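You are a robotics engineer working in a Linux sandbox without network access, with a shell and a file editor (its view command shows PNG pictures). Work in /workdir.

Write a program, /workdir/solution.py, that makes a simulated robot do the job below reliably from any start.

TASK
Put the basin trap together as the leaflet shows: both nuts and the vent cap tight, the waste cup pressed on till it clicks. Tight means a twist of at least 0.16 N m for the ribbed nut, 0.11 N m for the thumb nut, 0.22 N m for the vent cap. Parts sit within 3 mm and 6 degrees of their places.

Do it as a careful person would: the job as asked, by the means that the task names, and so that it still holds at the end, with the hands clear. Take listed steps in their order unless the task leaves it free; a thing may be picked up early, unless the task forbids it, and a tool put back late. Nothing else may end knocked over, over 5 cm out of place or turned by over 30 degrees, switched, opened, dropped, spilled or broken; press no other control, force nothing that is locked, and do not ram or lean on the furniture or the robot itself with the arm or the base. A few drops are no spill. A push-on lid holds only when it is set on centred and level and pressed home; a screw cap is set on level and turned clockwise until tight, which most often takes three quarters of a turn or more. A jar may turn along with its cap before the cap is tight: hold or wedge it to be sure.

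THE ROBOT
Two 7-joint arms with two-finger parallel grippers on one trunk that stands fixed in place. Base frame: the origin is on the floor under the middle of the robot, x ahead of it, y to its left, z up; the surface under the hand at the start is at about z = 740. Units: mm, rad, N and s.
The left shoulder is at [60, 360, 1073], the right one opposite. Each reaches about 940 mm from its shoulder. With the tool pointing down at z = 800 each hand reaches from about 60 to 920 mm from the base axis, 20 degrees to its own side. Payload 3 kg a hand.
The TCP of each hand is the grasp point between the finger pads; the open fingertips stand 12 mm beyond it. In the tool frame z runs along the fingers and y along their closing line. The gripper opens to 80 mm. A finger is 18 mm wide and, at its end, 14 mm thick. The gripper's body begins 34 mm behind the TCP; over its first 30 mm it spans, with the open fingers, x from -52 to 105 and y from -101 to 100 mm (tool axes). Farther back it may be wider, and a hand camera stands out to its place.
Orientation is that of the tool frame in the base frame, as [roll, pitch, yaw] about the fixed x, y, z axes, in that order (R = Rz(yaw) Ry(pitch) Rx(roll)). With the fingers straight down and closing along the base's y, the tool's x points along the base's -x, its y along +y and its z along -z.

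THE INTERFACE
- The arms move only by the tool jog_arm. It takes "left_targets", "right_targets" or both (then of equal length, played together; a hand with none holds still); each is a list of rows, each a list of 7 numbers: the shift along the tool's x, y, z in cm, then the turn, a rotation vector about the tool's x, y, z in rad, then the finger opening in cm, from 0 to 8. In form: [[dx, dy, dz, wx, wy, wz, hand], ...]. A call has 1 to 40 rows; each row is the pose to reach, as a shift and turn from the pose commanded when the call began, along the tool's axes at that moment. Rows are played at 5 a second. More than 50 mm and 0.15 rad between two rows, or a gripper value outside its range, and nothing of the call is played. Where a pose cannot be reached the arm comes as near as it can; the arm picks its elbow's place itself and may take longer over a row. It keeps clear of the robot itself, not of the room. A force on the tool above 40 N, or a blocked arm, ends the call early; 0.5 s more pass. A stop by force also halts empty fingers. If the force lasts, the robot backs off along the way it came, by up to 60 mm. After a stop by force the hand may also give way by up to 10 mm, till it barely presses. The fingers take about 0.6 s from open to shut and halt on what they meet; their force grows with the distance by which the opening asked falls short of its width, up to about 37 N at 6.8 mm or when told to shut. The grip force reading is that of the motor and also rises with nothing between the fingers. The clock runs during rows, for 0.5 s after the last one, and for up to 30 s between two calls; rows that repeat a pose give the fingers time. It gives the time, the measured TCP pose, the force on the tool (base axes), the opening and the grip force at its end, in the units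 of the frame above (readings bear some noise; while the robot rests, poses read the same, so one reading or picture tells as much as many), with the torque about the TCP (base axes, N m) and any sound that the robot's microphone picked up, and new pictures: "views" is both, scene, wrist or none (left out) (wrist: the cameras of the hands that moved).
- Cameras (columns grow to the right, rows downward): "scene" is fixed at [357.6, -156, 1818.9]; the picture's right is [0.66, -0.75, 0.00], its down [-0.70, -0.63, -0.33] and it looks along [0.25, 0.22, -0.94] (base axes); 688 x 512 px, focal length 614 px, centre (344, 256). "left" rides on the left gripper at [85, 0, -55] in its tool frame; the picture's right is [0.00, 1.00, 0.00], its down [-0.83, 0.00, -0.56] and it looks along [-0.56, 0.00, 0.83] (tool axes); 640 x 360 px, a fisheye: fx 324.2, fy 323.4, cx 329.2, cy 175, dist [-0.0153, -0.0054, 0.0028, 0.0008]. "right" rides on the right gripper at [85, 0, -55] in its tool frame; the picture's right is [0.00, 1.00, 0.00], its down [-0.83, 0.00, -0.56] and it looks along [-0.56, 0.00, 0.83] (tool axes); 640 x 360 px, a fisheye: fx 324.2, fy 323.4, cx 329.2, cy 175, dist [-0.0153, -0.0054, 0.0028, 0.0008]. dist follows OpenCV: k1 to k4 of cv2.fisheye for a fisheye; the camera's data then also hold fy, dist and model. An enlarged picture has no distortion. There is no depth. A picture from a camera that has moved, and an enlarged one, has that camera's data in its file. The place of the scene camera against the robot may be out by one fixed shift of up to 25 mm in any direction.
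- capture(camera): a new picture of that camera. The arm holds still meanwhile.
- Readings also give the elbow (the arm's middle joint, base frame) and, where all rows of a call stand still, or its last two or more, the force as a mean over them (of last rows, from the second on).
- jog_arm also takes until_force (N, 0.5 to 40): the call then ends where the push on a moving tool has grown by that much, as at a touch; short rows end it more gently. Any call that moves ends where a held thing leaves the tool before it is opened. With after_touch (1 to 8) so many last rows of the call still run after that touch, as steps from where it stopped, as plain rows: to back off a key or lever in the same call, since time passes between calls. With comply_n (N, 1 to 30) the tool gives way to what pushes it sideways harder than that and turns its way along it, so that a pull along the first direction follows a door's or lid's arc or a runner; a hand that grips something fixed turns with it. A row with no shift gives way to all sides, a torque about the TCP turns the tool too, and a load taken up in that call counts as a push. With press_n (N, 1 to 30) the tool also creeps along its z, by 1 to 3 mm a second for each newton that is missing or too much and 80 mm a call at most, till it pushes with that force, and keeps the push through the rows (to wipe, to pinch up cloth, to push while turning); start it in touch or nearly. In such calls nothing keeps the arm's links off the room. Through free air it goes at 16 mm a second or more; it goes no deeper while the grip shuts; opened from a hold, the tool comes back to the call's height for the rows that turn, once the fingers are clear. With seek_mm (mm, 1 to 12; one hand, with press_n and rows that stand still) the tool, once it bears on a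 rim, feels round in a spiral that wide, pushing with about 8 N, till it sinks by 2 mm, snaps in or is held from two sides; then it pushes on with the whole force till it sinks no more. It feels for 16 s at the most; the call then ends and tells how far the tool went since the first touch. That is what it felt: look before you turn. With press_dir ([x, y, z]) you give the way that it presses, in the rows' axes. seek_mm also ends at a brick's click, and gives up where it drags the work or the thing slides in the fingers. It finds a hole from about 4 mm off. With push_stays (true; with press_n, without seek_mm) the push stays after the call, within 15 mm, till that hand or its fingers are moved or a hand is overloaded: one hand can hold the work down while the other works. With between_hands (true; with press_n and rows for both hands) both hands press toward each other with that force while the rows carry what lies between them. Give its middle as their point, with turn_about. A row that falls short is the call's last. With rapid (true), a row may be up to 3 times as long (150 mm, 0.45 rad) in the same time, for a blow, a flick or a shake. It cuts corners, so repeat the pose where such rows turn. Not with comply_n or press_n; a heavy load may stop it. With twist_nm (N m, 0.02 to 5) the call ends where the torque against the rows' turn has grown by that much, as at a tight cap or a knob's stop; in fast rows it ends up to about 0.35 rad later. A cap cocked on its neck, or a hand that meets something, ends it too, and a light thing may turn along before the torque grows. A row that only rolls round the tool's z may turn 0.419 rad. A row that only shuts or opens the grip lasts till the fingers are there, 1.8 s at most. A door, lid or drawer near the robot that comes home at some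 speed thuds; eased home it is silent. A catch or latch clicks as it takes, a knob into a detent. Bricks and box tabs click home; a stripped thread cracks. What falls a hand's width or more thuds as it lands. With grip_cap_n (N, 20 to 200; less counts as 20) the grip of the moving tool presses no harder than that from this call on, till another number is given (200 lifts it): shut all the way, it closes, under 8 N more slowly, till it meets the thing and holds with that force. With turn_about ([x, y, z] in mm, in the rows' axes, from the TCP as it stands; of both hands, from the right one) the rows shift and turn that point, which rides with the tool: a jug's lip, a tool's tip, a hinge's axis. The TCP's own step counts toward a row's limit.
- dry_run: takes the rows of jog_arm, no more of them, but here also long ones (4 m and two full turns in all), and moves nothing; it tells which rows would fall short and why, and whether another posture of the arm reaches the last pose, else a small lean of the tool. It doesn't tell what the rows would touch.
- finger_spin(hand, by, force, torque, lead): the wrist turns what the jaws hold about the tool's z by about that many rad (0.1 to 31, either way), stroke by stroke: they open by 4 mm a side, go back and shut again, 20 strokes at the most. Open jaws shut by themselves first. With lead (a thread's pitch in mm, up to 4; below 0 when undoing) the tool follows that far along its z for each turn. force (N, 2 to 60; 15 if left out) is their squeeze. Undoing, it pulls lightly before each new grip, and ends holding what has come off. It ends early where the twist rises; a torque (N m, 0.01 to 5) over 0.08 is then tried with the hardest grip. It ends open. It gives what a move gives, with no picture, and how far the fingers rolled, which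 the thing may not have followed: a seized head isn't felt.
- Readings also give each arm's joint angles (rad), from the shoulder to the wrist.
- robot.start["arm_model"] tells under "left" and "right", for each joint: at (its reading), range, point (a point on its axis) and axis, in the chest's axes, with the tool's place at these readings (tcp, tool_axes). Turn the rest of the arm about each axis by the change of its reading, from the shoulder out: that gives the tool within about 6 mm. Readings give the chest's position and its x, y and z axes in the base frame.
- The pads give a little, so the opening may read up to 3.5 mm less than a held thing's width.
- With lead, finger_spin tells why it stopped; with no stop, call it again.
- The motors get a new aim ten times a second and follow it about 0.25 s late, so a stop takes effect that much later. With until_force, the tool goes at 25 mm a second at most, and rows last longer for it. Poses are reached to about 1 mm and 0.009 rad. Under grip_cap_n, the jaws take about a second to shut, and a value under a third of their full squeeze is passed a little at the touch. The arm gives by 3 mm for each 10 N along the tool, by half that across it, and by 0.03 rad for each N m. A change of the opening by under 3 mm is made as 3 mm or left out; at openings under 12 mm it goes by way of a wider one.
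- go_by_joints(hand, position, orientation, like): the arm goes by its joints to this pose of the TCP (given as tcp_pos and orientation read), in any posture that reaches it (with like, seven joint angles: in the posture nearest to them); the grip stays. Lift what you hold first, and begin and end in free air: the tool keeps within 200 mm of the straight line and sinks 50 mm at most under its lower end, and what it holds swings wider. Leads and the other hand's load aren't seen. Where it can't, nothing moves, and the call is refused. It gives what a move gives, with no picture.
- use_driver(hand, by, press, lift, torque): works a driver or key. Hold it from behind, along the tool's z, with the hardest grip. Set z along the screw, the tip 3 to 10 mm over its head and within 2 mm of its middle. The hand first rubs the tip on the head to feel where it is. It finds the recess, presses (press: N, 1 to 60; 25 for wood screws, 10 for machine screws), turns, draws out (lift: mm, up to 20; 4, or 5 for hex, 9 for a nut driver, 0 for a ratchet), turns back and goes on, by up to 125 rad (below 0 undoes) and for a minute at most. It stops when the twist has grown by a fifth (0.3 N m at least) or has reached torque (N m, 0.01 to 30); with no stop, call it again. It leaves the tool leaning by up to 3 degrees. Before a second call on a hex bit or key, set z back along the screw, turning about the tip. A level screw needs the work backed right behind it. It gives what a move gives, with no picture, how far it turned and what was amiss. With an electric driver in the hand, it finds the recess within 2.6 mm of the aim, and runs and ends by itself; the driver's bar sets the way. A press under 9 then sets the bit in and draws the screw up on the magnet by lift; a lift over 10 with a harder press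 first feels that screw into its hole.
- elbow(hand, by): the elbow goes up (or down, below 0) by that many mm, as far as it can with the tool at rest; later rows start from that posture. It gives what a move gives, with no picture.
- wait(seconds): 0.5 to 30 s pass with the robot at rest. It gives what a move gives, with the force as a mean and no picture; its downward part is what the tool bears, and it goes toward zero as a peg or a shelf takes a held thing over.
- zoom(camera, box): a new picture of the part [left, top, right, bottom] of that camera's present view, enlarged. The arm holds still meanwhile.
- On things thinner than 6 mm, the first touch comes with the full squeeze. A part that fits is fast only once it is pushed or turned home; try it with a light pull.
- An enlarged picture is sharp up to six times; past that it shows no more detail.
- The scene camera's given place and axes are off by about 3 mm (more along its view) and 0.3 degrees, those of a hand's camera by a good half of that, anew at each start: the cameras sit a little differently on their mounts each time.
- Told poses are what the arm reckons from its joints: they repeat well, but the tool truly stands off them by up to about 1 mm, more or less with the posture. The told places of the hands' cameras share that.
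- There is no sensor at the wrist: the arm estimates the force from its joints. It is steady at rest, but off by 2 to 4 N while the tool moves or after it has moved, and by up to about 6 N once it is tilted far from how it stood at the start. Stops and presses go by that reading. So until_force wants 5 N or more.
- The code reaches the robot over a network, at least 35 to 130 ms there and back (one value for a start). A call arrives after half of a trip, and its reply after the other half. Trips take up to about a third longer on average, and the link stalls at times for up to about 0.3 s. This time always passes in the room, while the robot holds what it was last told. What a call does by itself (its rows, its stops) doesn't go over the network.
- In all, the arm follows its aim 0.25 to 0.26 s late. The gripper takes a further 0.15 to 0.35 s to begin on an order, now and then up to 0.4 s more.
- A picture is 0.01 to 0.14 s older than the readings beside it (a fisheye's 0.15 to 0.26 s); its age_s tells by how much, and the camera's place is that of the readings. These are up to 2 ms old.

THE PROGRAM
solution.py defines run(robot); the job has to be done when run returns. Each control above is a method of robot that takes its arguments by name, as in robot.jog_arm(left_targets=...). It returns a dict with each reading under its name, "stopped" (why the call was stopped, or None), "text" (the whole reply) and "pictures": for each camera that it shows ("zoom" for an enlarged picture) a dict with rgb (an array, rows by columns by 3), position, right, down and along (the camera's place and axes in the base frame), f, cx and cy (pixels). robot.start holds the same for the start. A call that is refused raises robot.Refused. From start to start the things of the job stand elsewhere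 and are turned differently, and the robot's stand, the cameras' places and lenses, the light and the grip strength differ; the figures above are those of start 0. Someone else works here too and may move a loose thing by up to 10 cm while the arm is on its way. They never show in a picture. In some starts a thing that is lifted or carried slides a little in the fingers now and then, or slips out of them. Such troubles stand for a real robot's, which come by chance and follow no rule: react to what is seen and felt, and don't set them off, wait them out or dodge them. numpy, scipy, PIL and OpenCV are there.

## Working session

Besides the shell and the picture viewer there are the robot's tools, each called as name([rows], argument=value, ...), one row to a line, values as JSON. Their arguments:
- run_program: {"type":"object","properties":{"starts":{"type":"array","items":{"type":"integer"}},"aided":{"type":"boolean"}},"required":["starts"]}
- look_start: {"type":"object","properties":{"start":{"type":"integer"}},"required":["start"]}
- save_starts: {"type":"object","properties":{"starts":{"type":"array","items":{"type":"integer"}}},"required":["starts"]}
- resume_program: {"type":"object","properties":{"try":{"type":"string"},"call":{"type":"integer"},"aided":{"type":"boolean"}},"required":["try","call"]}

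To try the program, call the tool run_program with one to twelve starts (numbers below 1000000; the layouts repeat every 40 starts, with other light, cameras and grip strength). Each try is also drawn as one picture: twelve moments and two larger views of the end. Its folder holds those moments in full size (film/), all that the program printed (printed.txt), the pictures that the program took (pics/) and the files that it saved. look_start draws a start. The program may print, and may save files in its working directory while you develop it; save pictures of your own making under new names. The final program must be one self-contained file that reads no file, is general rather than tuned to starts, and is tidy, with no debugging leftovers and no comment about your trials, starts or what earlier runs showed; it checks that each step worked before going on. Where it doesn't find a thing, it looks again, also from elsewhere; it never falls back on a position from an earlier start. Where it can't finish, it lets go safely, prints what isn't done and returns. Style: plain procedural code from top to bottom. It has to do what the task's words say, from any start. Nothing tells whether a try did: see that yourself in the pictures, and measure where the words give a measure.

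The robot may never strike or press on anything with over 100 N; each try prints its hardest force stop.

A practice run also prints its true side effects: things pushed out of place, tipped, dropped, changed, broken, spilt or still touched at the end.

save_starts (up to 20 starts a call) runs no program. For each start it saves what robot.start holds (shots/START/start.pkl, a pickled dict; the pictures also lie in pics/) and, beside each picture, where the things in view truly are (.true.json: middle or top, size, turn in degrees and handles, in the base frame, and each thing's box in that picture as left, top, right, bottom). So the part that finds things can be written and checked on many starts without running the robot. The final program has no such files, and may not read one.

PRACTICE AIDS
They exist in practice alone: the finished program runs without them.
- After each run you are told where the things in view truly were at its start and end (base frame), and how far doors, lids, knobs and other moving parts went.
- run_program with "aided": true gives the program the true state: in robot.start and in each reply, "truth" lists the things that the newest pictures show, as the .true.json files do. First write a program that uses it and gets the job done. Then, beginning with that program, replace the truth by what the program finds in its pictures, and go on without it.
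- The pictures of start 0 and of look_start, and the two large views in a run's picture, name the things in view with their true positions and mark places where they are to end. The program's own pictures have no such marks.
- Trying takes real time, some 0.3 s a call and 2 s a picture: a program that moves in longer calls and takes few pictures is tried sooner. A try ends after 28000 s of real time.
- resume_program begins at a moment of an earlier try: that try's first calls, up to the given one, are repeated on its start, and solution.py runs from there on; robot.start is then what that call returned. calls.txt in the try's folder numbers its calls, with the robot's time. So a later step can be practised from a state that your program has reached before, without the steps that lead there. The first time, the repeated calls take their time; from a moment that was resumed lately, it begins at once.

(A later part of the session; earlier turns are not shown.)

```bash
cd /workdir; cat src/40_survey.py
```

```text
# ---------------------------------------------------------------- finding things in wide pictures

# log(green / red), log(green / blue) and log(green), each less that of the table top: middles, then spreads.
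COLOURS = {
    'table': ((0, 0, -0.1), (0.09, 0.08, 0.45)),
    'white': ((-0.25, -0.18, 0.3), (0.06, 0.07, 0.45)),
    'dark': ((-0.31, -0.08, -1.15), (0.11, 0.14, 0.42)),
    'wood': ((-0.47, 0.19, 0), (0.1, 0.13, 0.45)),
    'blue': ((-0.1, -0.58, -0.35), (0.16, 0.17, 0.4)),
    'red': ((-1.05, 0.08, -0.5), (0.22, 0.16, 0.4)),
    'green': ((0.3, 0.42, 0.0), (0.16, 0.15, 0.45)),
    'yellow': ((-0.43, 1.15, 0.1), (0.17, 0.36, 0.5)),
}
LOOKS = {'pipe': ('white', 'dark', 'blue'), 'washer': ('blue',), 'nut': ('white', 'dark'), 'ring': ('red',),
         'seat': ('green',), 'float': ('yellow',), 'cap': ('white', 'dark'), 'cup': ('white', 'dark', 'yellow'),
         'gasket': ('dark',), 'strainer': ('white', 'dark'), 'thumb': ('yellow',), 'cover': ('white', 'dark')}

# The things that stay on the table are told by patches seen from above: colour, height, x and y ranges, weight.
# Their x points away from the robot and their y to its left.
PATCHES = {
    'trap': [('wood', 12, (-50, 50), (-110, 110), 2), ('wood', 12, (-62, 62), (-122, 122), -1),
             ('white', 100, (-18, 18), (-125, 62), 2), ('white', 100, (-30, 30), (-137, 74), -1)],
    'board': [('wood', 11, (-30, 30), (-145, 145), 2), ('wood', 11, (-40, 40), (-155, 155), -1),
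              ('table', 11, (-30, 30), (-145, 145), -2), ('table', 11, (-40, 40), (-155, 155), 1)],
    'leaflet': [('table', 0, (-116, -96), (-210, 210), 1), ('table', 0, (-96, -76), (-210, 210), -1),
                ('white', 0, (-96, -76), (-210, 210), 0.5),
                ('table', 40, (-86, -46), (-230, 230), 1), ('table', 40, (-86, -46), (-210, 210), -1.5)],
}
# Their solid blocks, and the blocks round the trap's two necks: x, y and z ranges.
BLOCKS = {
    'trap': [((-50, 50), (-110, 110), (0, 12)), ((-33, 33), (-51, 51), (0, 59)), ((-22, 22), (-132, -45), (76, 128))],
    'board': [((-30, 30), (-145, 145), (0, 8)), ((-8, 8), (-145, 145), (0, 17))],
    'leaflet': [((-96 + 0.5 * z, 97), (-210, 210), (z, z + 5)) for z in range(0, 265, 5)],
}
NECK_BLOCKS = [((-20, 20), (25, 66), (0, 122)), ((-20, 20), (-66, -25), (0, 145))]
CELL = 3.0
GRID = np.stack(np.meshgrid(np.arange(240, 1200, CELL), np.arange(-760, 860, CELL), indexing='ij'), -1)
BARE = np.zeros(GRID.shape[:2], bool)  # where the table top has been seen


def placed(name, points):
    """Points of a fixture's own frame in the base frame."""
    middle, yaw = FIXTURES[name]
    return middle + np.asarray(points, float) @ turn(UP * yaw).T


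def ground(point):
    """The height of what a part would lie on at this place: the trap's stand, the board's rib or the table."""
    for name, top in (('trap', 12), ('board', 17)):
        middle, yaw = FIXTURES[name]
        x, y, z = BLOCKS[name][0]
        if (np.abs((point - middle) @ turn(UP * yaw))[:2] < [x[1], y[1]]).all():
            return TABLE + top
    return TABLE


def laid(name, place, axis):
    """The foot of a part with this axis that lies on the ground with its middle over a place."""
    foot = place - axis * HEIGHT[name] / 2
    return foot + UP * (ground(place) - hull_points(name, foot, axis)[:, 2].min())


def tint_of(rgb):
    light = np.log(cv2.GaussianBlur(rgb.astype(np.float32), (0, 0), 0.6) + 10)
    return np.dstack([light[..., 1] - light[..., 0], light[..., 1] - light[..., 2], light[..., 1]])


def table_tint(rgb):
    """The tint that the table top has in a wide picture: whatever the camera's cast, it is the greenest large thing."""
    tint = tint_of(rgb)
    green = tint[..., 0] + tint[..., 1]
    return np.median(tint[green > np.percentile(green, 90) - 0.2], 0)


def colour_maps(rgb, table):
    """For each colour, how likely each pixel is to be of it."""
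    tint = tint_of(rgb) - table
    near = {colour: (1 + (((tint - np.float32(middle)) / np.float32(spread)) ** 2).sum(2) / 6) ** -5
            for colour, (middle, spread) in COLOURS.items()}
    total = sum(near.values()) + 1e-5
    return {colour: m / total for colour, m in near.items()}


def colour_share(picture, table, name, fit):
    """How much of what a close picture should show of a part has the part's colour."""
    frame = swing(UP, fit.axis)
    points = SKIN[name].reshape(-1, 3)[::3]
    points = points[in_sight(points, (picture['position'] - fit.foot) @ frame, [(name, 0), *stack_under(name, fit.foot)])]
    small = cv2.resize(picture['rgb'], None, fx=0.25, fy=0.25, interpolation=cv2.INTER_AREA)
    colours = colour_maps(small, table)
    u, v = np.clip(project(picture, fit.foot + points @ frame.T) / 4, 0, np.array(small.shape[1::-1]) - 1).astype(int).T
    shown = picture['hidden'][4 * v, 4 * u] == 0
    return sum(colours[colour][v, u] for colour in LOOKS[name]) @ shown / (shown.sum() + 1)


def as_view(picture, hand_at, hand_axes, width):
    """A hand's wide picture with its colour maps; what the hand itself covers is marked as hidden."""
    view = dict(picture, colours=colour_maps(picture['rgb'], table_tint(picture['rgb'])))
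    view['hidden'] = cv2.dilate(finger_mask(view, hand_at, hand_axes, width), np.ones((9, 9), np.uint8))
    view['hidden'][-36:] = 1
    view['hidden'][:, :16] = 1
    view['hidden'][:, -16:] = 1
    return view


def from_above(views, colours, z):
    """How much of these colours the views show, on the whole, at each cell of the level z."""
    points = np.dstack([GRID, np.full(GRID.shape[:2], z)])
    total, count = 0, 0.05
    for view in views:
        levels = view.setdefault('levels', {})
        if z not in levels:
            pixels = project(view, points).astype(np.float32)
            steep = unit(view['position'] - points)[..., 2].astype(np.float32)
            levels[z] = pixels, steep ** 4 * cv2.remap(1 - view['hidden'], pixels, None, cv2.INTER_NEAREST)
        pixels, weight = levels[z]
        total = total + weight * cv2.remap(sum(view['colours'][c] for c in colours), pixels, None, cv2.INTER_LINEAR)
        count = count + weight
    return total / count


def find_fixture(views, name, allowed):
    """The foot's middle, the yaw and the fit (0 to 1) of the place among the allowed cells that suits a fixture best."""
    patches = PATCHES[name]
    maps = {(colour, z): from_above(views, [colour], TABLE + z) for colour, z, *_ in patches}
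    reach = np.arange(-84, 85) * CELL
    x, y = np.meshgrid(reach, reach, indexing='ij')
    best = -1, None, None
    for yaw in np.radians(np.arange(-40, 41, 2)):
        u, v = x * np.cos(yaw) + y * np.sin(yaw), y * np.cos(yaw) - x * np.sin(yaw)
        kernels = {key: np.zeros(x.shape, np.float32) for key in maps}
        for colour, z, (u0, u1), (v0, v1), weight in patches:
            inside = np.minimum(np.minimum(u - u0, u1 - u), np.minimum(v - v0, v1 - v))
            kernels[colour, z] += weight * np.clip(inside / CELL + 0.5, 0, 1)
        score = sum(cv2.filter2D(maps[key], -1, kernels[key], borderType=cv2.BORDER_CONSTANT) for key in maps)
        score = np.where(allowed, score / sum(np.maximum(k, 0).sum() for k in kernels.values()), -1)
        if score.max() > best[0]:
            best = float(score.max()), np.r_[GRID.reshape(-1, 2)[score.argmax()], TABLE], yaw
    return best[1], best[2], best[0]


def hide_fixtures(view, above=0.0):
    """Marks as hidden what the trap's body, the parts on it and the leaflet cover in a view, from this height upward."""
    for name in MOUNTED:
        paint_hull(view['hidden'], view, hull_points(name, *PARTS[name]))
    for name, blocks in (('trap', BLOCKS['trap'][1:] + NECK_BLOCKS), ('leaflet', BLOCKS['leaflet'])):
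        for x, y, (low, high) in blocks:
            cuts = np.linspace(*y, 7)
            for piece in zip(cuts, cuts[1:]) if high > above else ():
                paint_hull(view['hidden'], view, placed(name, box_corners(x, piece, (max(low, above), high))))
    view['levels'] = {}


def outline_fit(views, name, foot, axis):
    """Shifts a part over the table to where its outline best bounds its colour in all views. Gives the foot and the fit."""
    rings = foot + SKIN[name] @ swing(UP, axis).T
    middle = middle_of(name, foot, axis)
    shifts = np.array([(x, y, 0) for x in range(-14, 15) for y in range(-14, 15)], float)
    total, count = np.zeros(len(shifts)), 0.15
    for view in views:
        pixels = project(view, rings)
        low, high = pixels.min((0, 1)).astype(int) - 4, pixels.max((0, 1)).astype(int) + 6
        if (low < -20).any() or (high > [660, 380]).any():
            continue
        shape = np.zeros((high - low)[::-1], np.uint8)
        cv2.polylines(shape, np.round((pixels - low) * 16).astype(np.int32), True, 1, shift=4)
        shape = cv2.morphologyEx(shape, cv2.MORPH_CLOSE, np.ones((2, 2), np.uint8), anchor=(0, 0))
        inner = (shape - 0.2 * cv2.erode(shape, np.ones((7, 7), np.uint8))).astype(np.float32)
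        outer = (cv2.dilate(shape, np.ones((7, 7), np.uint8)) - shape).astype(np.float32)
        size, centre = tuple(int(n) for n in high - low + 60), tuple(float(c) for c in (low + high - 1) / 2)
        seen = cv2.getRectSubPix(1 - view['hidden'].astype(np.float32), size, centre)
        seen[:max(0, 30 - low[1])] = 0
        colour = seen * cv2.getRectSubPix(sum(view['colours'][c] for c in LOOKS[name]), size, centre)
        sums = [cv2.matchTemplate(m, band / band.sum(), cv2.TM_CCORR) for band in (inner, outer) for m in (colour, seen)]
        u, v = np.clip(project(view, middle + shifts) - project(view, middle) + 30.5, 0, 60).astype(int).T
        inside, inside_seen, outside, outside_seen = (s[v, u] for s in sums)
        weight = (inside_seen * outside_seen) * unit(view['position'] - middle)[2] ** 2
        total += weight * (inside / (inside_seen + 0.01) - outside / (outside_seen + 0.01))
        count = count + weight
    best = np.argmax(total / count)
    return foot + shifts[best], float((total / count)[best])


def likely_places(views, name):
    """Places on the table where a spot of the part's colour and size stands out."""
    r = np.hypot(*np.mgrid[-16:17, -16:17]) * CELL
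    spot = (r <= RADIUS[name]) & (r >= (BORE[name] if name in RINGS else 0))
    halo = (r <= RADIUS[name] + 15) & ~spot
    spots = cv2.filter2D(from_above(views, LOOKS[name], TABLE + 18), -1, spot / spot.sum() - halo / halo.sum())
    on_table = cv2.GaussianBlur(from_above(views, ('table', 'wood'), TABLE), (0, 0), 35 / CELL) > 0.25
    peaks = np.flatnonzero((spots == cv2.dilate(spots, np.ones((11, 11), np.uint8))) & (spots > 0.08) & on_table)
    places = [GRID.reshape(-1, 2)[k] for k in peaks[np.argsort(-spots.ravel()[peaks])][:14]]
    return [np.r_[place, ground(np.r_[place, 0])] for place in places]


def find_parts(views, names):
    """Shares the spots in the views out among these parts. Gives foot, axis and fit of each part that gets one."""
    places, found = [], {}
    for row, name in enumerate(names):
        for place in likely_places(views, name):
            foot, fit = outline_fit(views, name, place, UP)
            column = next((k for k, other in enumerate(places) if np.linalg.norm((other - foot)[:2]) < 19), len(places))
            if name in PARTS and fit > 0.3 and np.linalg.norm(PARTS[name][0] - foot) < 12:
                fit += 0.15
            if fit > 0.3 and fit > found.get((row, column), (0, 0, 0))[2]:
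                found[row, column] = foot, UP, fit
                places += [foot] * (column == len(places))
    fits = np.zeros((len(names), len(places)))
    for key, (foot, axis, fit) in found.items():
        fits[key] = fit
    chosen = {names[key[0]]: found[key] for key in zip(*linear_sum_assignment(-fits ** 2)) if key in found}
    return {name: (foot, axis, fit) for name, (foot, axis, fit) in chosen.items()
            if all(np.linalg.norm(foot - other) > 19 or fit >= other_fit for other, _, other_fit in chosen.values())}


def likely_poses(views, name):
    """For each spot of the views that may be this part, standing or fallen, its poses there; the likeliest come first.

    Only a ring can share its spot with another part."""
    axes = [leaning(tilt, towards) for tilt in ((0, 0.5, 1, 1.35) if name in RINGS else set(RESTS[name]))
            for towards in (np.radians(np.arange(0, 360, 30)) if np.sin(tilt) > 0.1 else [0])]
    others = [middle_of(other, *PARTS[other]) for other in STEPS if other in PARTS and other not in LAST_SEEN]
    spots = []
    for place in likely_places(views, name):
        if name in RINGS or all(np.linalg.norm((place - other)[:2]) > 19 for other in others):
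            poses = []
            for axis in axes:
                foot, fit = outline_fit(views, name, laid(name, place, axis), axis)
                foot, fit = outline_fit(views, name, foot, axis) if fit > 0.2 else (foot, fit)
                shared = any(np.linalg.norm((middle_of(name, foot, axis) - other)[:2]) < 19 for other in others)
                poses.append((foot, axis, fit - shared * (0.1 if name in RINGS else 1)))
            spots.append(sorted(poses, key=lambda pose: -pose[2]))
    return sorted((poses for poses in spots if poses[0][2] > 0.25), key=lambda poses: -poses[0][2])
```

```bash
cd /workdir; cat src/30_motion.py src/50_reach.py
```

```text
# ---------------------------------------------------------------- moving and looking

ARMS = {hand: {'bias': np.zeros(3), 'lens_shift': np.zeros(3), 'opening': 80.0, 'holds': None}
        for hand in ('left', 'right')}
FIXTURES = {}  # trap, board and leaflet: (middle of the foot, yaw)
PARTS = {}  # the necks, and each part that has been seen and isn't held: (foot, axis)
LAST_SEEN = {}  # each part whose place is in doubt: where to look for it first
MOUNTED = []
PUSHED = []
CLICKS = []
MISSED = []  # the place and the closing line of each grip that has failed


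class Trouble(Exception):
    """A step did not go as it should."""


def note(reply):
    """Keeps the readings of a reply."""
    for hand, arm in ARMS.items():
        if hand + '_tcp_pos' in reply:
            at = reply[hand + '_tcp_pos'] + arm['bias']
            if np.linalg.norm(at - arm.get('at', 0)) > 0.3:
                arm['aim'] = at
            arm['at'] = at
            arm['axes'] = Rotation.from_euler('xyz', reply[hand + '_orientation']).as_matrix()
            arm['width'] = reply[hand + '_width']
            arm['force'] = np.array(reply[hand + '_ft_force'], float)
            arm['joints'] = np.array(reply[hand + '_joint angles'], float)
    if 'snap' in str(reply.get('heard')) or 'click' in str(reply.get('heard')):
        CLICKS.append(reply['heard'])
    return reply


def read_start(robot):
    note(robot.start)
    for hand, arm in ARMS.items():
        lens = {key: value for key, value in robot.start['pictures'][hand].items() if key != 'rgb'}
        for key in ('right', 'down', 'along'):
            lens[key] = lens[key] @ arm['axes']
        lens['position'] = (lens['position'] - arm['at']) @ arm['axes']
        model = {key: np.array(value, float) for key, value in robot.start['arm_model'][hand].items()}
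        for key in ('point', 'axis', 'tcp', 'tool_axes'):
            model[key] = model[key] @ robot.start['chest axes']
        for key in ('point', 'tcp'):
            model[key] += robot.start['chest position']
        arm.update(model=model, shoulder=model['point'][0], lens=lens)


def tool_axes(yaw, lean=0.0):
    """Fingers down. At yaw 0 the camera is on the robot's side; a lean above 0 swings the fingertips away from it."""
    return turn(UP * yaw) @ np.diag([-1.0, 1.0, -1.0]) @ turn([0, -lean, 0])


def bearing(hand, at):
    """The direction in which points lie from the hand's shoulder."""
    offset = at - ARMS[hand]['shoulder']
    return np.arctan2(offset[..., 1], offset[..., 0])


def easy_yaw(hand, at):
    """The yaw of a tool over this point that has the wrist in the middle of its range."""
    model = ARMS[hand]['model']
    return bearing(hand, at) - model['axis'][6] @ model['tool_axes'][2] * model['range'][6].mean()


def heading(hand, at, axes):
    """The tool's yaw, counted so that it runs on without a jump over the whole range of the wrist."""
    middle = easy_yaw(hand, at)
    return middle + (np.arctan2(-axes[..., 0, 1], axes[..., 1, 1]) - middle + np.pi) % (2 * np.pi) - np.pi


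def poses_between(hand, start, end, step):
    """Tool poses along a straight line, so many mm apart at most. The wrist turns the way that is open to it."""
    yaw = heading(hand, *end) - heading(hand, *start)
    tip = Rotation.from_matrix(start[1].T @ turn(-UP * yaw) @ end[1]).as_rotvec()
    count = int(max(np.linalg.norm(end[0] - start[0]) / step, (abs(yaw) + np.linalg.norm(tip)) / 0.14)) + 1
    return [(start[0] + (end[0] - start[0]) * s, turn(UP * yaw * s) @ start[1] @ turn(tip * s))
            for s in np.arange(1, count + 1) / count]


def follow(robot, hand, poses, **options):
    """Takes the tool through these poses, one a row. Gives the reason if it was stopped on the way.

    Rows count from the pose last commanded (the aim), round which the measured one scatters."""
    arm = ARMS[hand]
    while poses:
        turned = np.cumsum([np.linalg.norm(a[1] - b[1]) for a, b in zip([(0, arm['axes'])] + poses, poses)])
        count = min(np.searchsorted(turned, 4.0), 40)
        batch, poses = poses[:count], poses[count:]
        rows = [[*map(float, (at - arm['aim']) @ arm['axes'] / 10),
                 *map(float, Rotation.from_matrix(arm['axes'].T @ axes).as_rotvec()), arm['opening'] / 10]
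                for at, axes in batch]
        reply = note(robot.jog_arm(**{hand + '_targets': rows}, **{key: value for key, value in options.items() if value}))
        if arm['holds'] and ('left the tool' in (reply['stopped'] or '') or arm['width'] < 0.4 * arm['holds']['width']):
            raise lost(hand)
        miss = arm['at'] - batch[-1][0]
        if reply['stopped'] or ('out of reach' in reply['text'] and np.linalg.norm(miss) > 4):
            return reply['stopped'] or 'out of reach'
        if np.linalg.norm(miss) < 2.5:
            arm['aim'] = batch[-1][0] + 0.35 * miss


def lost(hand):
    """Notes that a part has slipped out of a hand, and gives the trouble to raise."""
    arm = ARMS[hand]
    name, arm['holds'] = arm['holds']['name'], None
    LAST_SEEN[name] = arm['at']
    return Trouble(f'the {TITLE[name]} slipped out of the fingers')


def move(robot, hand, at=None, axes=None, opening=None, step=30.0, rest=0, **options):
    """Moves the tool in a straight line by so many mm a row, then rests for some rows. Gives the reason of a stop."""
    arm = ARMS[hand]
    goal = arm['at'] if at is None else at, arm['axes'] if axes is None else axes
    if opening is not None:
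        arm['opening'] = float(np.clip(opening, 0, 80))
    return follow(robot, hand, poses_between(hand, (arm['at'], arm['axes']), goal, step) + [goal] * rest, **options)


def load_pose(hand):
    """The foot and the axis of the part that a hand holds."""
    arm = ARMS[hand]
    return arm['at'] + arm['axes'] @ arm['holds']['foot'], arm['axes'] @ arm['holds']['axis']


def hand_camera(hand):
    """The data of a hand's camera where it is now."""
    arm = ARMS[hand]
    camera = dict(arm['lens'], position=arm['at'] + arm['axes'] @ (arm['lens']['position'] + arm['lens_shift']))
    for key in ('right', 'down', 'along'):
        camera[key] = arm['axes'] @ camera[key]
    return camera


def box_corners(x, y, z):
    return np.array([(a, b, c) for a in x for b in y for c in z], float)


def finger_mask(picture, at, axes, width):
    """What a hand's own fingers cover in its picture."""
    mask, gap = np.zeros(picture['rgb'].shape[:2], np.uint8), width / 2
    pad = box_corners((-10.5, 10.5), (gap - 1.5, gap + 16), (-12, 12.5))
    shank = np.vstack([box_corners((-11, 11), (gap + 5, gap + 17), [-10]),
                       box_corners((-12, 12), (gap + 14, gap + 29), [-36])])
    for side in (-1, 1):
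        for corners in (pad, shank):
            paint_hull(mask, picture, at + (corners * [1, side, 1]) @ axes.T)
    return mask


def close_up(robot, hand, points, margin):
    """An enlarged picture of these points with so many mm round them; what stands before them is marked as hidden."""
    arm, camera = ARMS[hand], hand_camera(hand)
    pixels = project(camera, points)
    border = margin * camera['f'] / np.linalg.norm(points.mean(0) - camera['position'])
    low, high = np.maximum(pixels.min(0) - border, 0), np.minimum(pixels.max(0) + border, [640, 360])
    if (high - low).min() < 12:
        raise Trouble('the place is out of view')
    picture = dict(robot.zoom(camera=hand, box=[int(v) for v in (*low, *high)])['pictures']['zoom'])
    picture['position'] = picture['position'] + arm['axes'] @ arm['lens_shift'] + arm['bias']
    picture['hidden'] = finger_mask(picture, arm['at'], arm['axes'], arm['width'])
    if points[:, 2].min() < TABLE + 40 and not arm['holds']:
        hide_fixtures(picture, points[:, 2].max() - TABLE)
        middle, eye = points.mean(0)[:2], picture['position'][:2]
        for name, (foot, axis) in PARTS.items():
            place = middle_of(name, foot, axis)[:2]
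            if np.linalg.norm(place - middle) > 15 and np.linalg.norm(place - eye) < np.linalg.norm(middle - eye):
                paint_hull(picture['hidden'], picture, hull_points(name, foot, axis))
    return picture


def stack_under(name, foot):
    """The neck and the mounted parts that share this part's place, each with the height of its foot over this one's."""
    return [(other, PARTS[other][0][2] - foot[2]) for other in ('inlet', 'vent', *MOUNTED)
            if other != name and np.linalg.norm((PARTS[other][0] - foot)[:2]) < 10]


def measure(robot, hand, name, foot, axis=UP, sideways=3.0, above=-12, **search):
    """The fit of a part or a neck to an enlarged picture."""
    holds = ARMS[hand]['holds']
    picture = close_up(robot, hand, hull_points(name, foot, axis, above), sideways + 3)
    if holds and holds['name'] != name:
        paint_hull(picture['hidden'], picture, hull_points(holds['name'], *load_pose(hand)))
    return fit_part(picture, name, foot, axis, sideways, above=above, stack=stack_under(name, foot), **search)


# ---------------------------------------------------------------- reach and clearance

def chain(hand, joints):
    """For rows of joint angles: the points and the directions of the joints' axes, and the tool's place and axes."""
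    model = ARMS[hand]['model']
    spin, shift = np.tile(np.eye(3), (len(joints), 1, 1)), np.zeros((len(joints), 3))
    points, directions = [], []
    for k in range(7):
        points.append(spin @ model['point'][k] + shift)
        directions.append(spin @ model['axis'][k])
        spin = turn(directions[k] * (joints[:, k] - model['at'][k])[:, None]) @ spin
        shift = points[k] - spin @ model['point'][k]
    return np.stack(points, 1), np.stack(directions, 1), spin @ model['tcp'] + shift, spin @ model['tool_axes'].T


def solve_joints(hand, ats, axes, joints, margin=0.0):
    """Joint angles for tool poses, sought from the given ones, and how far each set stays from the joints' ends."""
    low, high = ARMS[hand]['model']['range'].T
    for damping in np.geomspace(100, 3, 30):
        points, directions, at, frames = chain(hand, joints)
        miss = np.c_[ats - at, 300 * Rotation.from_matrix(axes @ frames.transpose(0, 2, 1)).as_rotvec()]
        rates = np.concatenate([np.cross(directions, at[:, None] - points), 300 * directions], 2)
        step = rates @ np.linalg.solve(rates.transpose(0, 2, 1) @ rates + damping ** 2 * np.eye(6), miss[..., None])
        joints = np.clip(joints + np.clip(step[..., 0], -0.4, 0.4), low + margin, high - margin)
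    leeway = np.minimum(joints - low, high - joints).min(1)
    return joints, np.where(np.linalg.norm(miss, axis=1) < 0.5, leeway, -1)


def box_skin(x, y, z, step):
    """Points on the faces of a box."""
    sides = [np.linspace(a, b, int(np.ceil((b - a) / step)) + 1) for a, b in (x, y, z)]
    grid = np.stack(np.meshgrid(*sides), -1).reshape(-1, 3)
    return grid[((grid == grid.min(0)) | (grid == grid.max(0))).any(1)]


# The gripper's body, its camera and the last two links in the tool frame, and the lower half of a ball.
HAND = np.vstack([*[box_skin((-x, x), (-101, 101), (z, z), 11)
                    for x, z in zip(np.linspace(21, 30, 6), np.linspace(-33, -100, 6))],
                  box_skin((-52, -26), (-17, 17), (-90, -49), 12), box_skin((26, 76), (-14, 14), (-95, -60), 14),
                  [88, 0, -57] + box_skin((-13, 13), (-13, 13), (-13, 13), 9) @ turn([0, 0.59, 0]),
                  box_skin((-33, 33), (44, 92), (-157, -106), 16), box_skin((-12, 12), (-101, -44), (-150, -106), 16),
                  *[circle(45 if z > -160 else 49, z, 24) for z in range(-106, -300, -24)]])
BALL = np.vstack([circle(np.sin(a), -np.cos(a), int(3 + 22 * np.sin(a))) for a in np.arange(0.1, 1.6, 0.28)])
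# The forearm as balls: how far back from the wrist, how far toward the robot's middle, and the radius.
FOREARM = np.array([(0, -5, 58), (0, 40, 56), (0, 80, 56), (50, 85, 46), (95, 80, 40), (140, 70, 40), (190, 50, 46),
                    (240, 20, 58), (290, 0, 62), (340, 0, 64), (390, 0, 70)])
# The angle of the elbow at which the arm is longest.
STRAIGHT = 0.48


def tool_points(opening, holds=None):
    """Points all over the hand, its fingers and what they hold, in the tool frame."""
    gap = opening / 2
    finger = np.vstack([box_skin((-9, 9), (gap, gap + 15), (-12, 12), 5),
                        box_skin((-11, 11), (gap + 5, gap + 28), (-34, -22), 8)])
    load = [hull_points(holds['name'], holds['foot'], holds['axis'])] if holds else []
    return np.vstack([HAND, finger, finger * [1, -1, 1], *load])


def arm_points(hand, joints, tool):
    """Points all over the tool and under the forearm, for rows of joint angles."""
    points, directions, at, axes = chain(hand, joints)
    sign = np.sign(ARMS[hand]['shoulder'][1])
    middles = points[:, 4:5] + sign * FOREARM[:, :2] @ (directions[:, 4:6] * [[1], [-1]])
    balls = middles[:, :, None] + FOREARM[:, 2, None, None] * BALL
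    return np.concatenate([at[:, None] + tool @ axes.transpose(0, 2, 1), balls.reshape(len(joints), -1, 3)], 1)


def within_reach(hand, ats, axes):
    """Places of the tool, drawn in where the arm would be fully stretched, and how many mm it is short of that."""
    model = ARMS[hand]['model']
    shoulder, elbow, wrist = model['point'][[0, 3, 5]]
    offset, pointing = model['tool_axes'] @ (model['tcp'] - wrist), axes[..., 2]
    line = ats - offset[2] * pointing - shoulder
    line -= np.hypot(*offset[:2]) * unit(line - pointing * (line * pointing).sum(-1, keepdims=True))
    spare = np.linalg.norm(elbow - shoulder) + np.linalg.norm(wrist - elbow) - np.linalg.norm(line, axis=-1)
    return ats + unit(line * [1, 1, 0]) * 1.1 * np.minimum(spare - 3, 0)[..., None], spare


def elbow_up(hand, ats, axes):
    """The arm's usual posture for tool poses, and how far it stays from the joints' ends."""
    model = ARMS[hand]['model']
    roll = model['axis'][6] @ model['tool_axes'][2]
    seeds = np.tile([0, 0.5, 0, 1.7, 0, 0.94, 0], (len(ats), 1))
    seeds[:, 0] = bearing(hand, ats) * model['axis'][0][2]
    seeds[:, 6] = (bearing(hand, ats) - heading(hand, ats, axes)) * roll
    return solve_joints(hand, within_reach(hand, ats, axes)[0], axes, seeds)


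def cells_of(points):
    """The rows and columns of the grid that lie under these points."""
    cells = np.clip(np.round((points[..., :2] - GRID[0, 0]) / CELL), 0, np.array(GRID.shape[:2]) - 1).astype(np.int32)
    return cells[..., 0], cells[..., 1]


def heights(parts, skip=()):
    """The height of the fixtures and of these parts at each cell."""
    solids = [placed(name, box_corners(*block)) for name in FIXTURES if name not in skip for block in BLOCKS[name]]
    for name, (foot, axis) in parts.items():
        rims = hull_points(name, foot, axis).reshape(-1, 20, 3)
        solids += [] if name in skip else list(np.concatenate([rims, np.roll(rims, 1, 0)], 1))
    field = np.full(GRID.shape[:2], TABLE, np.float32)
    for points in sorted(solids, key=lambda solid: solid[:, 2].max()):
        cv2.fillConvexPoly(field, cv2.convexHull(np.stack(cells_of(points)[::-1], 1)), float(points[:, 2].max()))
    return field


def widened(field, margin):
    size = 2 * round(margin / CELL) + 1
    return cv2.dilate(field, cv2.getStructuringElement(cv2.MORPH_ELLIPSE, (size, size)))


def room(points, field, floor):
    """How many mm, up to 21, each set of points keeps from all that stands out of the floor; -1 if it meets something."""
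    cells, kept = cells_of(points), np.full(len(points), -1.0)
    for margin in (0, 3, 6, 9, 15, 21):
        tops = widened(field, margin)[cells]
        kept[(points[..., 2] >= np.where(tops > floor + 0.5, tops + min(margin, 9), floor)).all(1)] = margin
    return kept


def share_in_view(hand, ats, axes, points, field):
    """For each of these tool poses, the share of the points that the hand's camera sees over what stands about."""
    eyes = ats + axes @ ARMS[hand]['lens']['position']
    rays = points + (eyes[:, None, None] - points) * np.linspace(0.08, 0.8, 16)[:, None, None]
    return (rays[..., 2] > field[cells_of(rays)]).all(1).mean(1)


def other_hand(hand):
    return 'left' if hand == 'right' else 'right'


def resting_pose(hand):
    shoulder = ARMS[hand]['shoulder']
    return shoulder + [290, 70 * np.sign(shoulder[1]), 50], tool_axes(0)


def ease(hand, ats, axes, tool, field, floor, least_spare=4.0):
    """How well the arm stands at each of these tool poses; below 0 it can't, or it comes too near something."""
    (joints, leeway), spare = elbow_up(hand, ats, axes), within_reach(hand, ats, axes)[1]
    kept = room(arm_points(hand, joints, tool), field, floor)
    twist = np.abs(heading(hand, ats, axes) - easy_yaw(hand, ats))
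    merit = 10 + np.sqrt(np.clip(kept, 0, 15)) * 2 + np.sqrt(np.clip(spare, 0, 64)) - 0.4 * twist ** 2
    apart = np.linalg.norm((ats - resting_pose(other_hand(hand))[0])[:, :2], axis=1)
    return np.where((kept >= 3) & (spare > least_spare) & (leeway > 0.03) & (twist < 2.55) & (apart > 200), merit, -1)


Pose = namedtuple('Pose', 'hand at axes ease')


def easiest(poses):
    """The easiest of these poses; None if the arm can take none of them."""
    return max((pose for pose in poses if pose.ease >= 0), key=lambda pose: pose.ease, default=None)


def poses_over(hand, at, tool, field, floor, least_spare, aside=0.0):
    """The choices of holding the tool straight down at a place, or so far from it along the tool's y, all round."""
    frames = np.array([tool_axes(easy_yaw(hand, at) + yaw) for yaw in np.linspace(-2.2, 2.2, 23)])
    ats = at + aside * frames[..., 1]
    return [Pose(hand, *choice) for choice in zip(ats, frames, ease(hand, ats, frames, tool, field, floor, least_spare))]


def go_by_joints(robot, hand, at, axes, joints):
    """Takes a hand to a pose in the posture nearest to these joint angles. Tells whether the robot found a way."""
    position, orientation = (at - ARMS[hand]['bias']).tolist(), Rotation.from_matrix(axes).as_euler('xyz').tolist()
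    try:
        note(robot.go_by_joints(hand=hand, position=position, orientation=orientation, like=joints.tolist()))
    except robot.Refused:
        return False
    return True


def raise_elbow(robot, hand):
    """The elbow drifts sideways as the wrist turns. This brings it back up, where it is clear of the room."""
    joints = ARMS[hand]['joints']
    shoulder, elbow, wrist = chain(hand, joints[None])[0][0, [0, 3, 5]]
    drift = angle_between(unit(np.cross(wrist - shoulder, elbow - shoulder)), unit(np.cross(wrist - shoulder, UP)))
    if drift > 0.3 and joints[3] > STRAIGHT:
        note(robot.elbow(hand=hand, by=200))


def go_home(robot, hand):
    """Takes a hand that is high over the table to its own side by its joints. Tells whether the robot found a way."""
    at, axes = resting_pose(hand)
    joints = elbow_up(hand, at[None], axes[None])[0][0]
    return any(go_by_joints(robot, hand, at + shift, axes, joints) for shift in ([0, 0, 60], [100, 0, 60], [200, 0, 100]))


def regain_posture(robot, hand):
    """An arm that is stretched past straight, or wound up to the end of a joint, doesn't find back by itself."""
    arm, (low, high) = ARMS[hand], ARMS[hand]['model']['range'].T
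    if arm['joints'][3] < STRAIGHT:
        at, seed = arm['at'] + 25 * unit(arm['shoulder'] - arm['at']) + UP * 10, arm['joints'].copy()
        seed[3] = 2 * STRAIGHT
        go_by_joints(robot, hand, at, arm['axes'], solve_joints(hand, at[None], arm['axes'][None], seed[None])[0][0])
    elif np.minimum(arm['joints'] - low, high - arm['joints']).min() < 0.08:
        move(robot, hand, np.r_[arm['at'][:2], max(arm['at'][2], TABLE + 340)], step=15)
        go_home(robot, hand)


def unwind(robot, hand):
    """Rolls the tool back if its strokes have ended with the wrist at an end of its range."""
    arm, model = ARMS[hand], ARMS[hand]['model']
    wound = (arm['joints'][6] - model['range'][6].mean()) * (model['axis'][6] @ model['tool_axes'][2])
    if abs(wound) > 2.75:
        follow(robot, hand, [(arm['at'], arm['axes'] @ turn(-UP * roll)) for roll in np.linspace(0, wound, 23)])
        raise_elbow(robot, hand)


def park(robot, hand):
    """Takes a hand up and to its own side, with the arm in its usual posture."""
    at, axes = resting_pose(hand)
    joints = elbow_up(hand, at[None], axes[None])[0][0]
    if np.linalg.norm(ARMS[hand]['at'] - at) > 70:
        pass_over(robot, hand, at, axes)
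        if np.abs(ARMS[hand]['joints'] - joints).max() > 0.25:
            go_by_joints(robot, hand, at, axes, joints)


def travel(robot, hand, at, axes, opening=None):
    """Takes a hand to a pose, with the other one out of the way."""
    if 'steadies' not in ARMS[other_hand(hand)]:
        park(robot, other_hand(hand))
    pass_over(robot, hand, at, axes, opening)


def pass_over(robot, hand, at, axes, opening=None):
    """Takes a hand to a pose, or as near as it reaches, along a path that rises over whatever stands between.

    A part is carried no higher than need be."""
    arm = ARMS[hand]
    poses = [(arm['at'], arm['axes'])] + poses_between(hand, (arm['at'], arm['axes']), (at, axes), 25)
    ats, frames = (np.array(column) for column in zip(*poses))
    tool = np.vstack([tool_points(width, arm['holds']) for width in {arm['width'], opening or arm['width']}])
    if arm['holds']:
        ats[1:-1, 2] = ats[:, 2].min()
        tool = np.vstack([tool, arm['holds']['as taken']])
    points = arm_points(hand, elbow_up(hand, ats, frames)[0], tool)
    levels = ats[:, 2] + np.maximum(widened(heights(PARTS), 27)[cells_of(points)] + 15 - points[..., 2], 0).max(1)
    index = np.arange(len(levels))
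    levels = (levels - 36 * np.maximum(np.abs(index[:, None] - index) - 1, 0)).max(1)
    ats[:, 2] = np.minimum(np.maximum.accumulate(levels), np.maximum.accumulate(levels[::-1])[::-1])
    path = list(zip(within_reach(hand, ats, frames)[0], frames))
    at = within_reach(hand, at, axes)[0]
    stopped = ats[0, 2] > arm['at'][2] + 2 and move(robot, hand, *path[0])
    arm['opening'] = arm['opening'] if opening is None else opening
    path = [(arm['at'], arm['axes']), *path[1:]]
    rows = [pose for start, end in zip(path, path[1:]) for pose in poses_between(hand, start, end, 45)] + path[-1:]
    stopped = stopped or follow(robot, hand, rows + poses_between(hand, path[-1], (at, axes), 15) + [(at, axes)] * 3)
    if stopped:
        regain_posture(robot, hand)
        raise Trouble(f'the {hand} hand did not get through: {stopped}')
    raise_elbow(robot, hand)
```

```bash
cd /workdir; cat src/60_look.py; cat dev/log.py | head -90
```

```text
# ---------------------------------------------------------------- looking over the table

def look_at(robot, spots):
    """Wide views of these spots of the table, each by the hand on its side."""
    views = []
    for x, y in sorted(spots, key=lambda spot: (spot[1] < 0, spot)):
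        hand = 'right' if y < 0 else 'left'
        arm = ARMS[hand]
        offset = np.array([max(x - 50, 340), np.clip(y, -560, 600)]) - arm['shoulder'][:2]
        at = np.r_[arm['shoulder'][:2] + offset * min(1, 700 / np.linalg.norm(offset)), 1100]
        travel(robot, hand, at, tool_axes(0, np.arctan2(x - at[0] + 60, 450) - 0.59), 80)
        picture = robot.capture(camera=hand)['pictures'][hand]
        arm.setdefault('table tint', table_tint(picture['rgb']))
        picture = dict(picture, position=picture['position'] + arm['axes'] @ arm['lens_shift'] + arm['bias'])
        views.append(as_view(picture, arm['at'], arm['axes'], arm['width']))
    return views


def table_spots(rows, columns):
    """Spots of the table, given from the trap."""
    middle = FIXTURES['trap'][0]
    return [(middle[0] + x, middle[1] + y) for x in rows for y in columns]


def stays(views, name, found):
    """Tells whether a part is still at its place: it is found there, or its colour shows there and no other part fits.

    A ring that fits there may lie on top of it."""
    foot, axis = PARTS[name]
    gaps = {other: np.linalg.norm((found[other][0] - middle_of(name, foot, axis))[:2]) for other in found
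            if other == name or other not in RINGS}
    if min(gaps.values(), default=99) < 30:
        return gaps.get(name, 99) < 12
    colour = widened(from_above(views, LOOKS[name], TABLE + 18), 6)
    return colour[cells_of(hull_points(name, foot, axis))].mean() > 0.4


def note_parts(views):
    """Brings the places of the loose parts up to date with what these views show. Those that have moved are in doubt."""
    for view in views:
        hide_fixtures(view)
    shown = from_above(views, COLOURS, TABLE) > 0.85
    names = [name for name in STEPS if name not in MOUNTED and (name not in PARTS or shown[cells_of(PARTS[name][0])])]
    found = find_parts(views, names)
    for name in names:
        if name in PARTS and not stays(views, name, found):
            LAST_SEEN[name] = (found.get(name) or PARTS[name])[0]
        if name in found and (name in LAST_SEEN or name not in PARTS):
            PARTS[name] = found[name][:2]


def survey(robot):
    """Finds the trap, the board, the leaflet and the parts."""
    views = []
    for spots in ([(x, y) for x in (550, 770) for y in (-170, 170)],
                  [(x, y) for x in (430, 660, 900) for y in (-330, 0, 330)]):
        views += look_at(robot, spots)
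        middle, yaw, fit = find_fixture(views, 'trap', True)
        if fit > 0.35:
            break
    else:
        raise Trouble('the trap is not to be seen')
    FIXTURES['trap'] = middle, yaw
    distance = np.linalg.norm(GRID - middle[:2], axis=-1)
    for rows, columns in (((-90, 130), (-400, 450)), ((-170, 40, 250), (-300, 0, 300, 560))):
        views += look_at(robot, table_spots(rows, columns))
        FIXTURES['trap'] = find_fixture(views, 'trap', distance < 40)[:2]
        FIXTURES['board'] = find_fixture(views, 'board', distance > 150)[:2]
        FIXTURES['leaflet'] = find_fixture(views, 'leaflet', (GRID[..., 0] > middle[0] + 120) & (distance < 550))[:2]
        PARTS.clear()
        note_parts(views)
        if all(name in PARTS for name in STEPS):
            break
    BARE[:] = from_above(views, ['table'], TABLE) > 0.6
    for name in STEPS:
        if name not in PARTS:
            LAST_SEEN[name] = middle
    PARTS['inlet'], PARTS['vent'] = ((rim, UP) for rim in placed('trap', [(0, 45, 125), (0, -45, 145)]))


def calibrate(robot, hand):
    """Finds how a hand's camera sits on its mount, by looking at one thing from three sides."""
    arm = ARMS[hand]
    for name in sorted(PARTS, key=lambda name: (name in STEPS, np.linalg.norm(PARTS[name][0] - arm['shoulder']))):
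        foot = PARTS[name][0]
        at = foot + UP * (HEIGHT[name] + 55)
        frames = np.array([tool_axes(easy_yaw(hand, at) + yaw) for yaw in (1.7, 0, -1.7)])
        if name in RINGS or ease(hand, np.tile(at, (3, 1)), frames, tool_points(80), heights(PARTS), TABLE).min() < 0:
            continue
        sights = []
        for axes in frames:
            travel(robot, hand, at, axes, 80)
            sights.append((arm['axes'], measure(robot, hand, name, foot, sideways=9, depth=7, above=-10)))
        rows = np.vstack([np.c_[np.eye(2), -axes[:2, :2]] for axes, fit in sights])
        seen = np.array([fit.foot for axes, fit in sights])
        answer = np.linalg.lstsq(rows, seen[:, :2].ravel(), rcond=None)[0]
        if min(fit.share for axes, fit in sights) > 0.7 and np.abs(rows @ answer - seen[:, :2].ravel()).max() < 0.7:
            arm['lens_shift'] = np.r_[answer[2:], seen[:, 2].mean() - foot[2]]
            return
    raise Trouble(f'the {hand} camera could not be set right')


def viewpoints(name, foot, axis=UP):
    """The easiest pose of each hand over a place from which it sees a part there, the easier one first."""
    at, field = middle_of(name, foot, axis), heights(PARTS)
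    at[2] = max(hull_points(name, foot, axis)[:, 2].max() + 45, widened(field, 30)[cells_of(at)] - 15)
    poses = [easiest(poses_over(hand, at, tool_points(80), field, TABLE, -20)) for hand in ARMS]
    return {pose.hand: pose for pose in sorted(filter(None, poses), key=lambda pose: -pose.ease)}


def measure_necks(robot):
    """Measures the necks with each hand that gets over them, and makes the hands agree on where they are."""
    measured = []
    for hand, arm in ARMS.items():
        for neck in sorted(('inlet', 'vent'), key=lambda neck: neck not in measured):
            pose = viewpoints(neck, PARTS[neck][0]).get(hand)
            if not pose or (neck in measured and arm['bias'].any()):
                continue
            travel(robot, hand, pose.at, pose.axes, 80)
            fit = measure(robot, hand, neck, PARTS[neck][0], sideways=9, depth=2)
            if fit.share < 0.7:
                raise Trouble(f'the {TITLE[neck]} is not where it seemed to be')
            off = (fit.foot - PARTS[neck][0]) * [1, 1, 0]
            if neck in measured:
                arm.update(bias=-off, at=arm['at'] - off, aim=arm['aim'] - off)
            else:
                PARTS[neck] = PARTS[neck][0] + off, UP
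                measured.append(neck)
    if len(measured) < 2:
        raise Trouble('the trap is out of reach')
    middle, across = (PARTS['inlet'][0] + PARTS['vent'][0]) / 2, PARTS['inlet'][0] - PARTS['vent'][0]
    FIXTURES['trap'] = np.r_[middle[:2], TABLE], np.arctan2(-across[0], across[1])




# ---- development only
import pickle as _pk, time as _tm, sys as _sys, traceback as _tb
np.set_printoptions(suppress=True,linewidth=250,precision=2)
_N={'inlet pipe':'pipe','blue washer':'washer','red ring':'ring','valve seat':'seat','valve float':'float','black gasket':'gasket','strainer':'strainer','drain cover':'cover','ribbed nut':'nut','vent cap':'cap','waste cup':'cup','thumb nut':'thumb'}
_calls=open('calls.pkl','wb'); _said=set(); _T={}; _c=[0,0,0.0]; _f=open('log.txt','w')
def _log(*a): print('[%d t%.0f]'%(_c[0],_c[2]),*a,file=_f); _f.flush()
def _who():
    fr=_sys._getframe(2); n=[]
    while fr and len(n)<2:
        x=fr.f_code.co_name
        if x not in('follow','move','pass_over','close_up','measure','call','<lambda>','fit_part','wrapped','<listcomp>','<genexpr>'): n.append(x)
        fr=fr.f_back
    return '<'.join(n)
class _Spy:
    def __init__(s,r): s.r=r; s.start=r.start; s.Refused=r.Refused
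    def __getattr__(s,name):
        fn=getattr(s.r,name)
        def call(**k):
            try: r=fn(**k)
            except s.r.Refused as e: _log(name,'REFUSED',e); raise
            _c[0]+=1; _c[2]=r.get('time_s',_c[2])
            for t in r.get('truth',[]) or []:
                if t['name'] in _N:
                    n=_N[t['name']]; old=_T.get(n); _T[n]=(_c[0],t)
                    if old and n in MOUNTED and n in THREADS and t['yaw']!=old[1]['yaw']: _log('YAW',n,old[1]['yaw'],'->',t['yaw'])
            if name in('zoom','capture','dry_run'): return r
            _pk.dump((_c[0],name,_who(),k,{a:b for a,b in r.items() if a not in('pictures','truth','text')}),_calls); _calls.flush()
            h=k.get('hand') or ('left' if 'left_targets' in k else 'right')
            extra=[l[:160] for l in r['text'].split('\n') if not l.startswith(('left_','right_','chest','time_s','stops so far','left joints','right joints','truth'))]
            extra=['TOUCH' if 'changed by as much' in e else e for e in extra if not e.startswith('stops so far') and not('leant' in e and e in _said)]; _said.update(extra)
            opts={a:b for a,b in k.items() if a in('until_force','by','lead','torque','press_n')}
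            if extra or opts or name!='jog_arm' or 'travel' not in _who():
                _log(_who(),name if name!='jog_arm' else '',h[0],np.array(r[h+'_tcp_pos']),'w',r[h+'_width'],'F',np.array(r[h+'_ft_force']),opts or '',extra or '')
            return r
        return call
def overlay(pic,name,foot,axis,above=-12,stack=(),text=''):
    im=pic['rgb'].copy(); Fm=swing(UP,axis)
    if 'hidden' in pic: im[pic['hidden']>0]=im[pic['hidden']>0]//2+np.uint8([60,0,0])
    P,T,W=visible_edges(name,(pic['position']-foot)@Fm,above,stack)
    for (u,v),w in zip(project(pic,foot+P@Fm.T),W):
        if abs(u)<5000 and abs(v)<5000: cv2.circle(im,(int(round(u)),int(round(v))),2,(255,0,255) if w==1 else (0,255,255),-1)
    cv2.putText(im,text,(5,30),0,1,(255,255,0),2)
    return im
_fit=fit_part
def fit_part(picture,name,foot,axis=UP,sideways=6.0,depth=4.0,tilt=0.0,above=-12,stack=()):
    out=_fit(picture,name,foot,axis,sideways,depth,tilt,above,stack); f,a,q,sup=out; _c[1]+=1; who=_who().split('<')[0]
    k=dict(depth=depth,tilt=tilt,above=above,stack=stack)
    cv2.imwrite('fit_%03d_%s.jpg'%(_c[1],name),overlay(picture,name,f,a,above,stack,'%d %s %s %.2f'%(_c[1],name,who,q))[...,::-1],[1,80])
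    p={x:y for x,y in picture.items() if x!='edges'}; p['rgb']=cv2.imencode('.jpg',p['rgb'],[1,97,cv2.IMWRITE_JPEG_SAMPLING_FACTOR,cv2.IMWRITE_JPEG_SAMPLING_FACTOR_444])[1]; p['hidden']=cv2.imencode('.png',p['hidden'])[1]
    h=min(ARMS,key=lambda h:np.linalg.norm(ARMS[h]['at']-picture['position'])); R=ARMS[h]['axes']
    tr=_T.get(name); tr=tr[1] if tr and tr[0]==_c[0] else None
    _pk.dump(dict(pic=p,name=name,foot=foot,axis=axis,sideways=sideways,k=k,out=tuple(out),who=who,tint=ARMS[h].get('table tint'),true=tr),open('fit_%03d_%s.pkl'%(_c[1],name),'wb'))
    col=''
    if name in STEPS and 'table tint' in ARMS[h] and 'inlet' in PARTS: col='col %.2f'%colour_share(picture,ARMS[h]['table tint'],name,out)
    _log('  FIT',_c[1],who,name,f,'d(tool)',np.round((f-foot)@R,1),'tilt',np.round(np.degrees(a@R)[:2],1),'up %.0f'%np.degrees(tilt_of(a)),'share %.2f sup %.0f'%(q,sup),col,' true %s tilt %s'%(tr['centre'],tr['tilt']) if tr else '')
    return out
_as_view=as_view; _v=[0]
def as_view(picture,at,axes,width):
    _v[0]+=1; p=dict(picture,rgb=cv2.imencode('.png',picture['rgb'])[1]); _pk.dump((p,at,axes,width),open('view_%03d.pkl'%_v[0],'wb'))
    cv2.imwrite('view_%03d.jpg'%_v[0],picture['rgb'][...,::-1]); return _as_view(picture,at,axes,width)
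def _state(): return _pk.dumps(dict(ARMS=ARMS,FIXTURES=FIXTURES,PARTS=PARTS,LAST_SEEN=LAST_SEEN,MOUNTED=MOUNTED,BARE=np.packbits(BARE)))
def _wrap(name,after=None):
    fn=globals()[name]
    def wrapped(*a,**k):
        tag=' '.join(x for x in a if isinstance(x,str))
        if name not in('clear_away','find_parts','make_handy'): _log('==',name,tag)
        if name in('mount','screw_thumb_nut','bring'): open('state_%d.pkl'%_c[0],'wb').write(_state())
        try: r=fn(*a,**k)
        except Trouble as t: _log('!! TROUBLE in',name,t); raise
        if after: _log('  ->',after(r,*a))
        return r
    globals()[name]=wrapped
_wrap('mount'); _wrap('make_handy'); _wrap('bring',lambda r,*a:r); _wrap('search',lambda r,robot,n:PARTS[n]); _wrap('in_place',lambda r,*a:bool(r)); _wrap('clear_away'); _wrap('screw_thumb_nut')
_wrap('calibrate',lambda r,robot,h:ARMS[h]['lens_shift'])
_wrap('survey',lambda r,*a:{n:(p[0][:2].round().tolist(),round(float(p[1]),2)) for n,p in FIXTURES.items()})
_wrap('find_parts',lambda r,*a:' '.join('%s%s%.2f%s'%(n,v[0].round().astype(int).tolist(),v[2],'' if v[1][2]>.99 else ' axis %s'%v[1]) for n,v in r.items()))
_run=run
def run(robot):
    t=_tm.time()
    try: _run(_Spy(robot))
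    except Exception: _log(_tb.format_exc()); raise
    _log('END mounted',len(MOUNTED),'real %.0f s cpu %.0f s'%(_tm.time()-t,_tm.process_time()))
```

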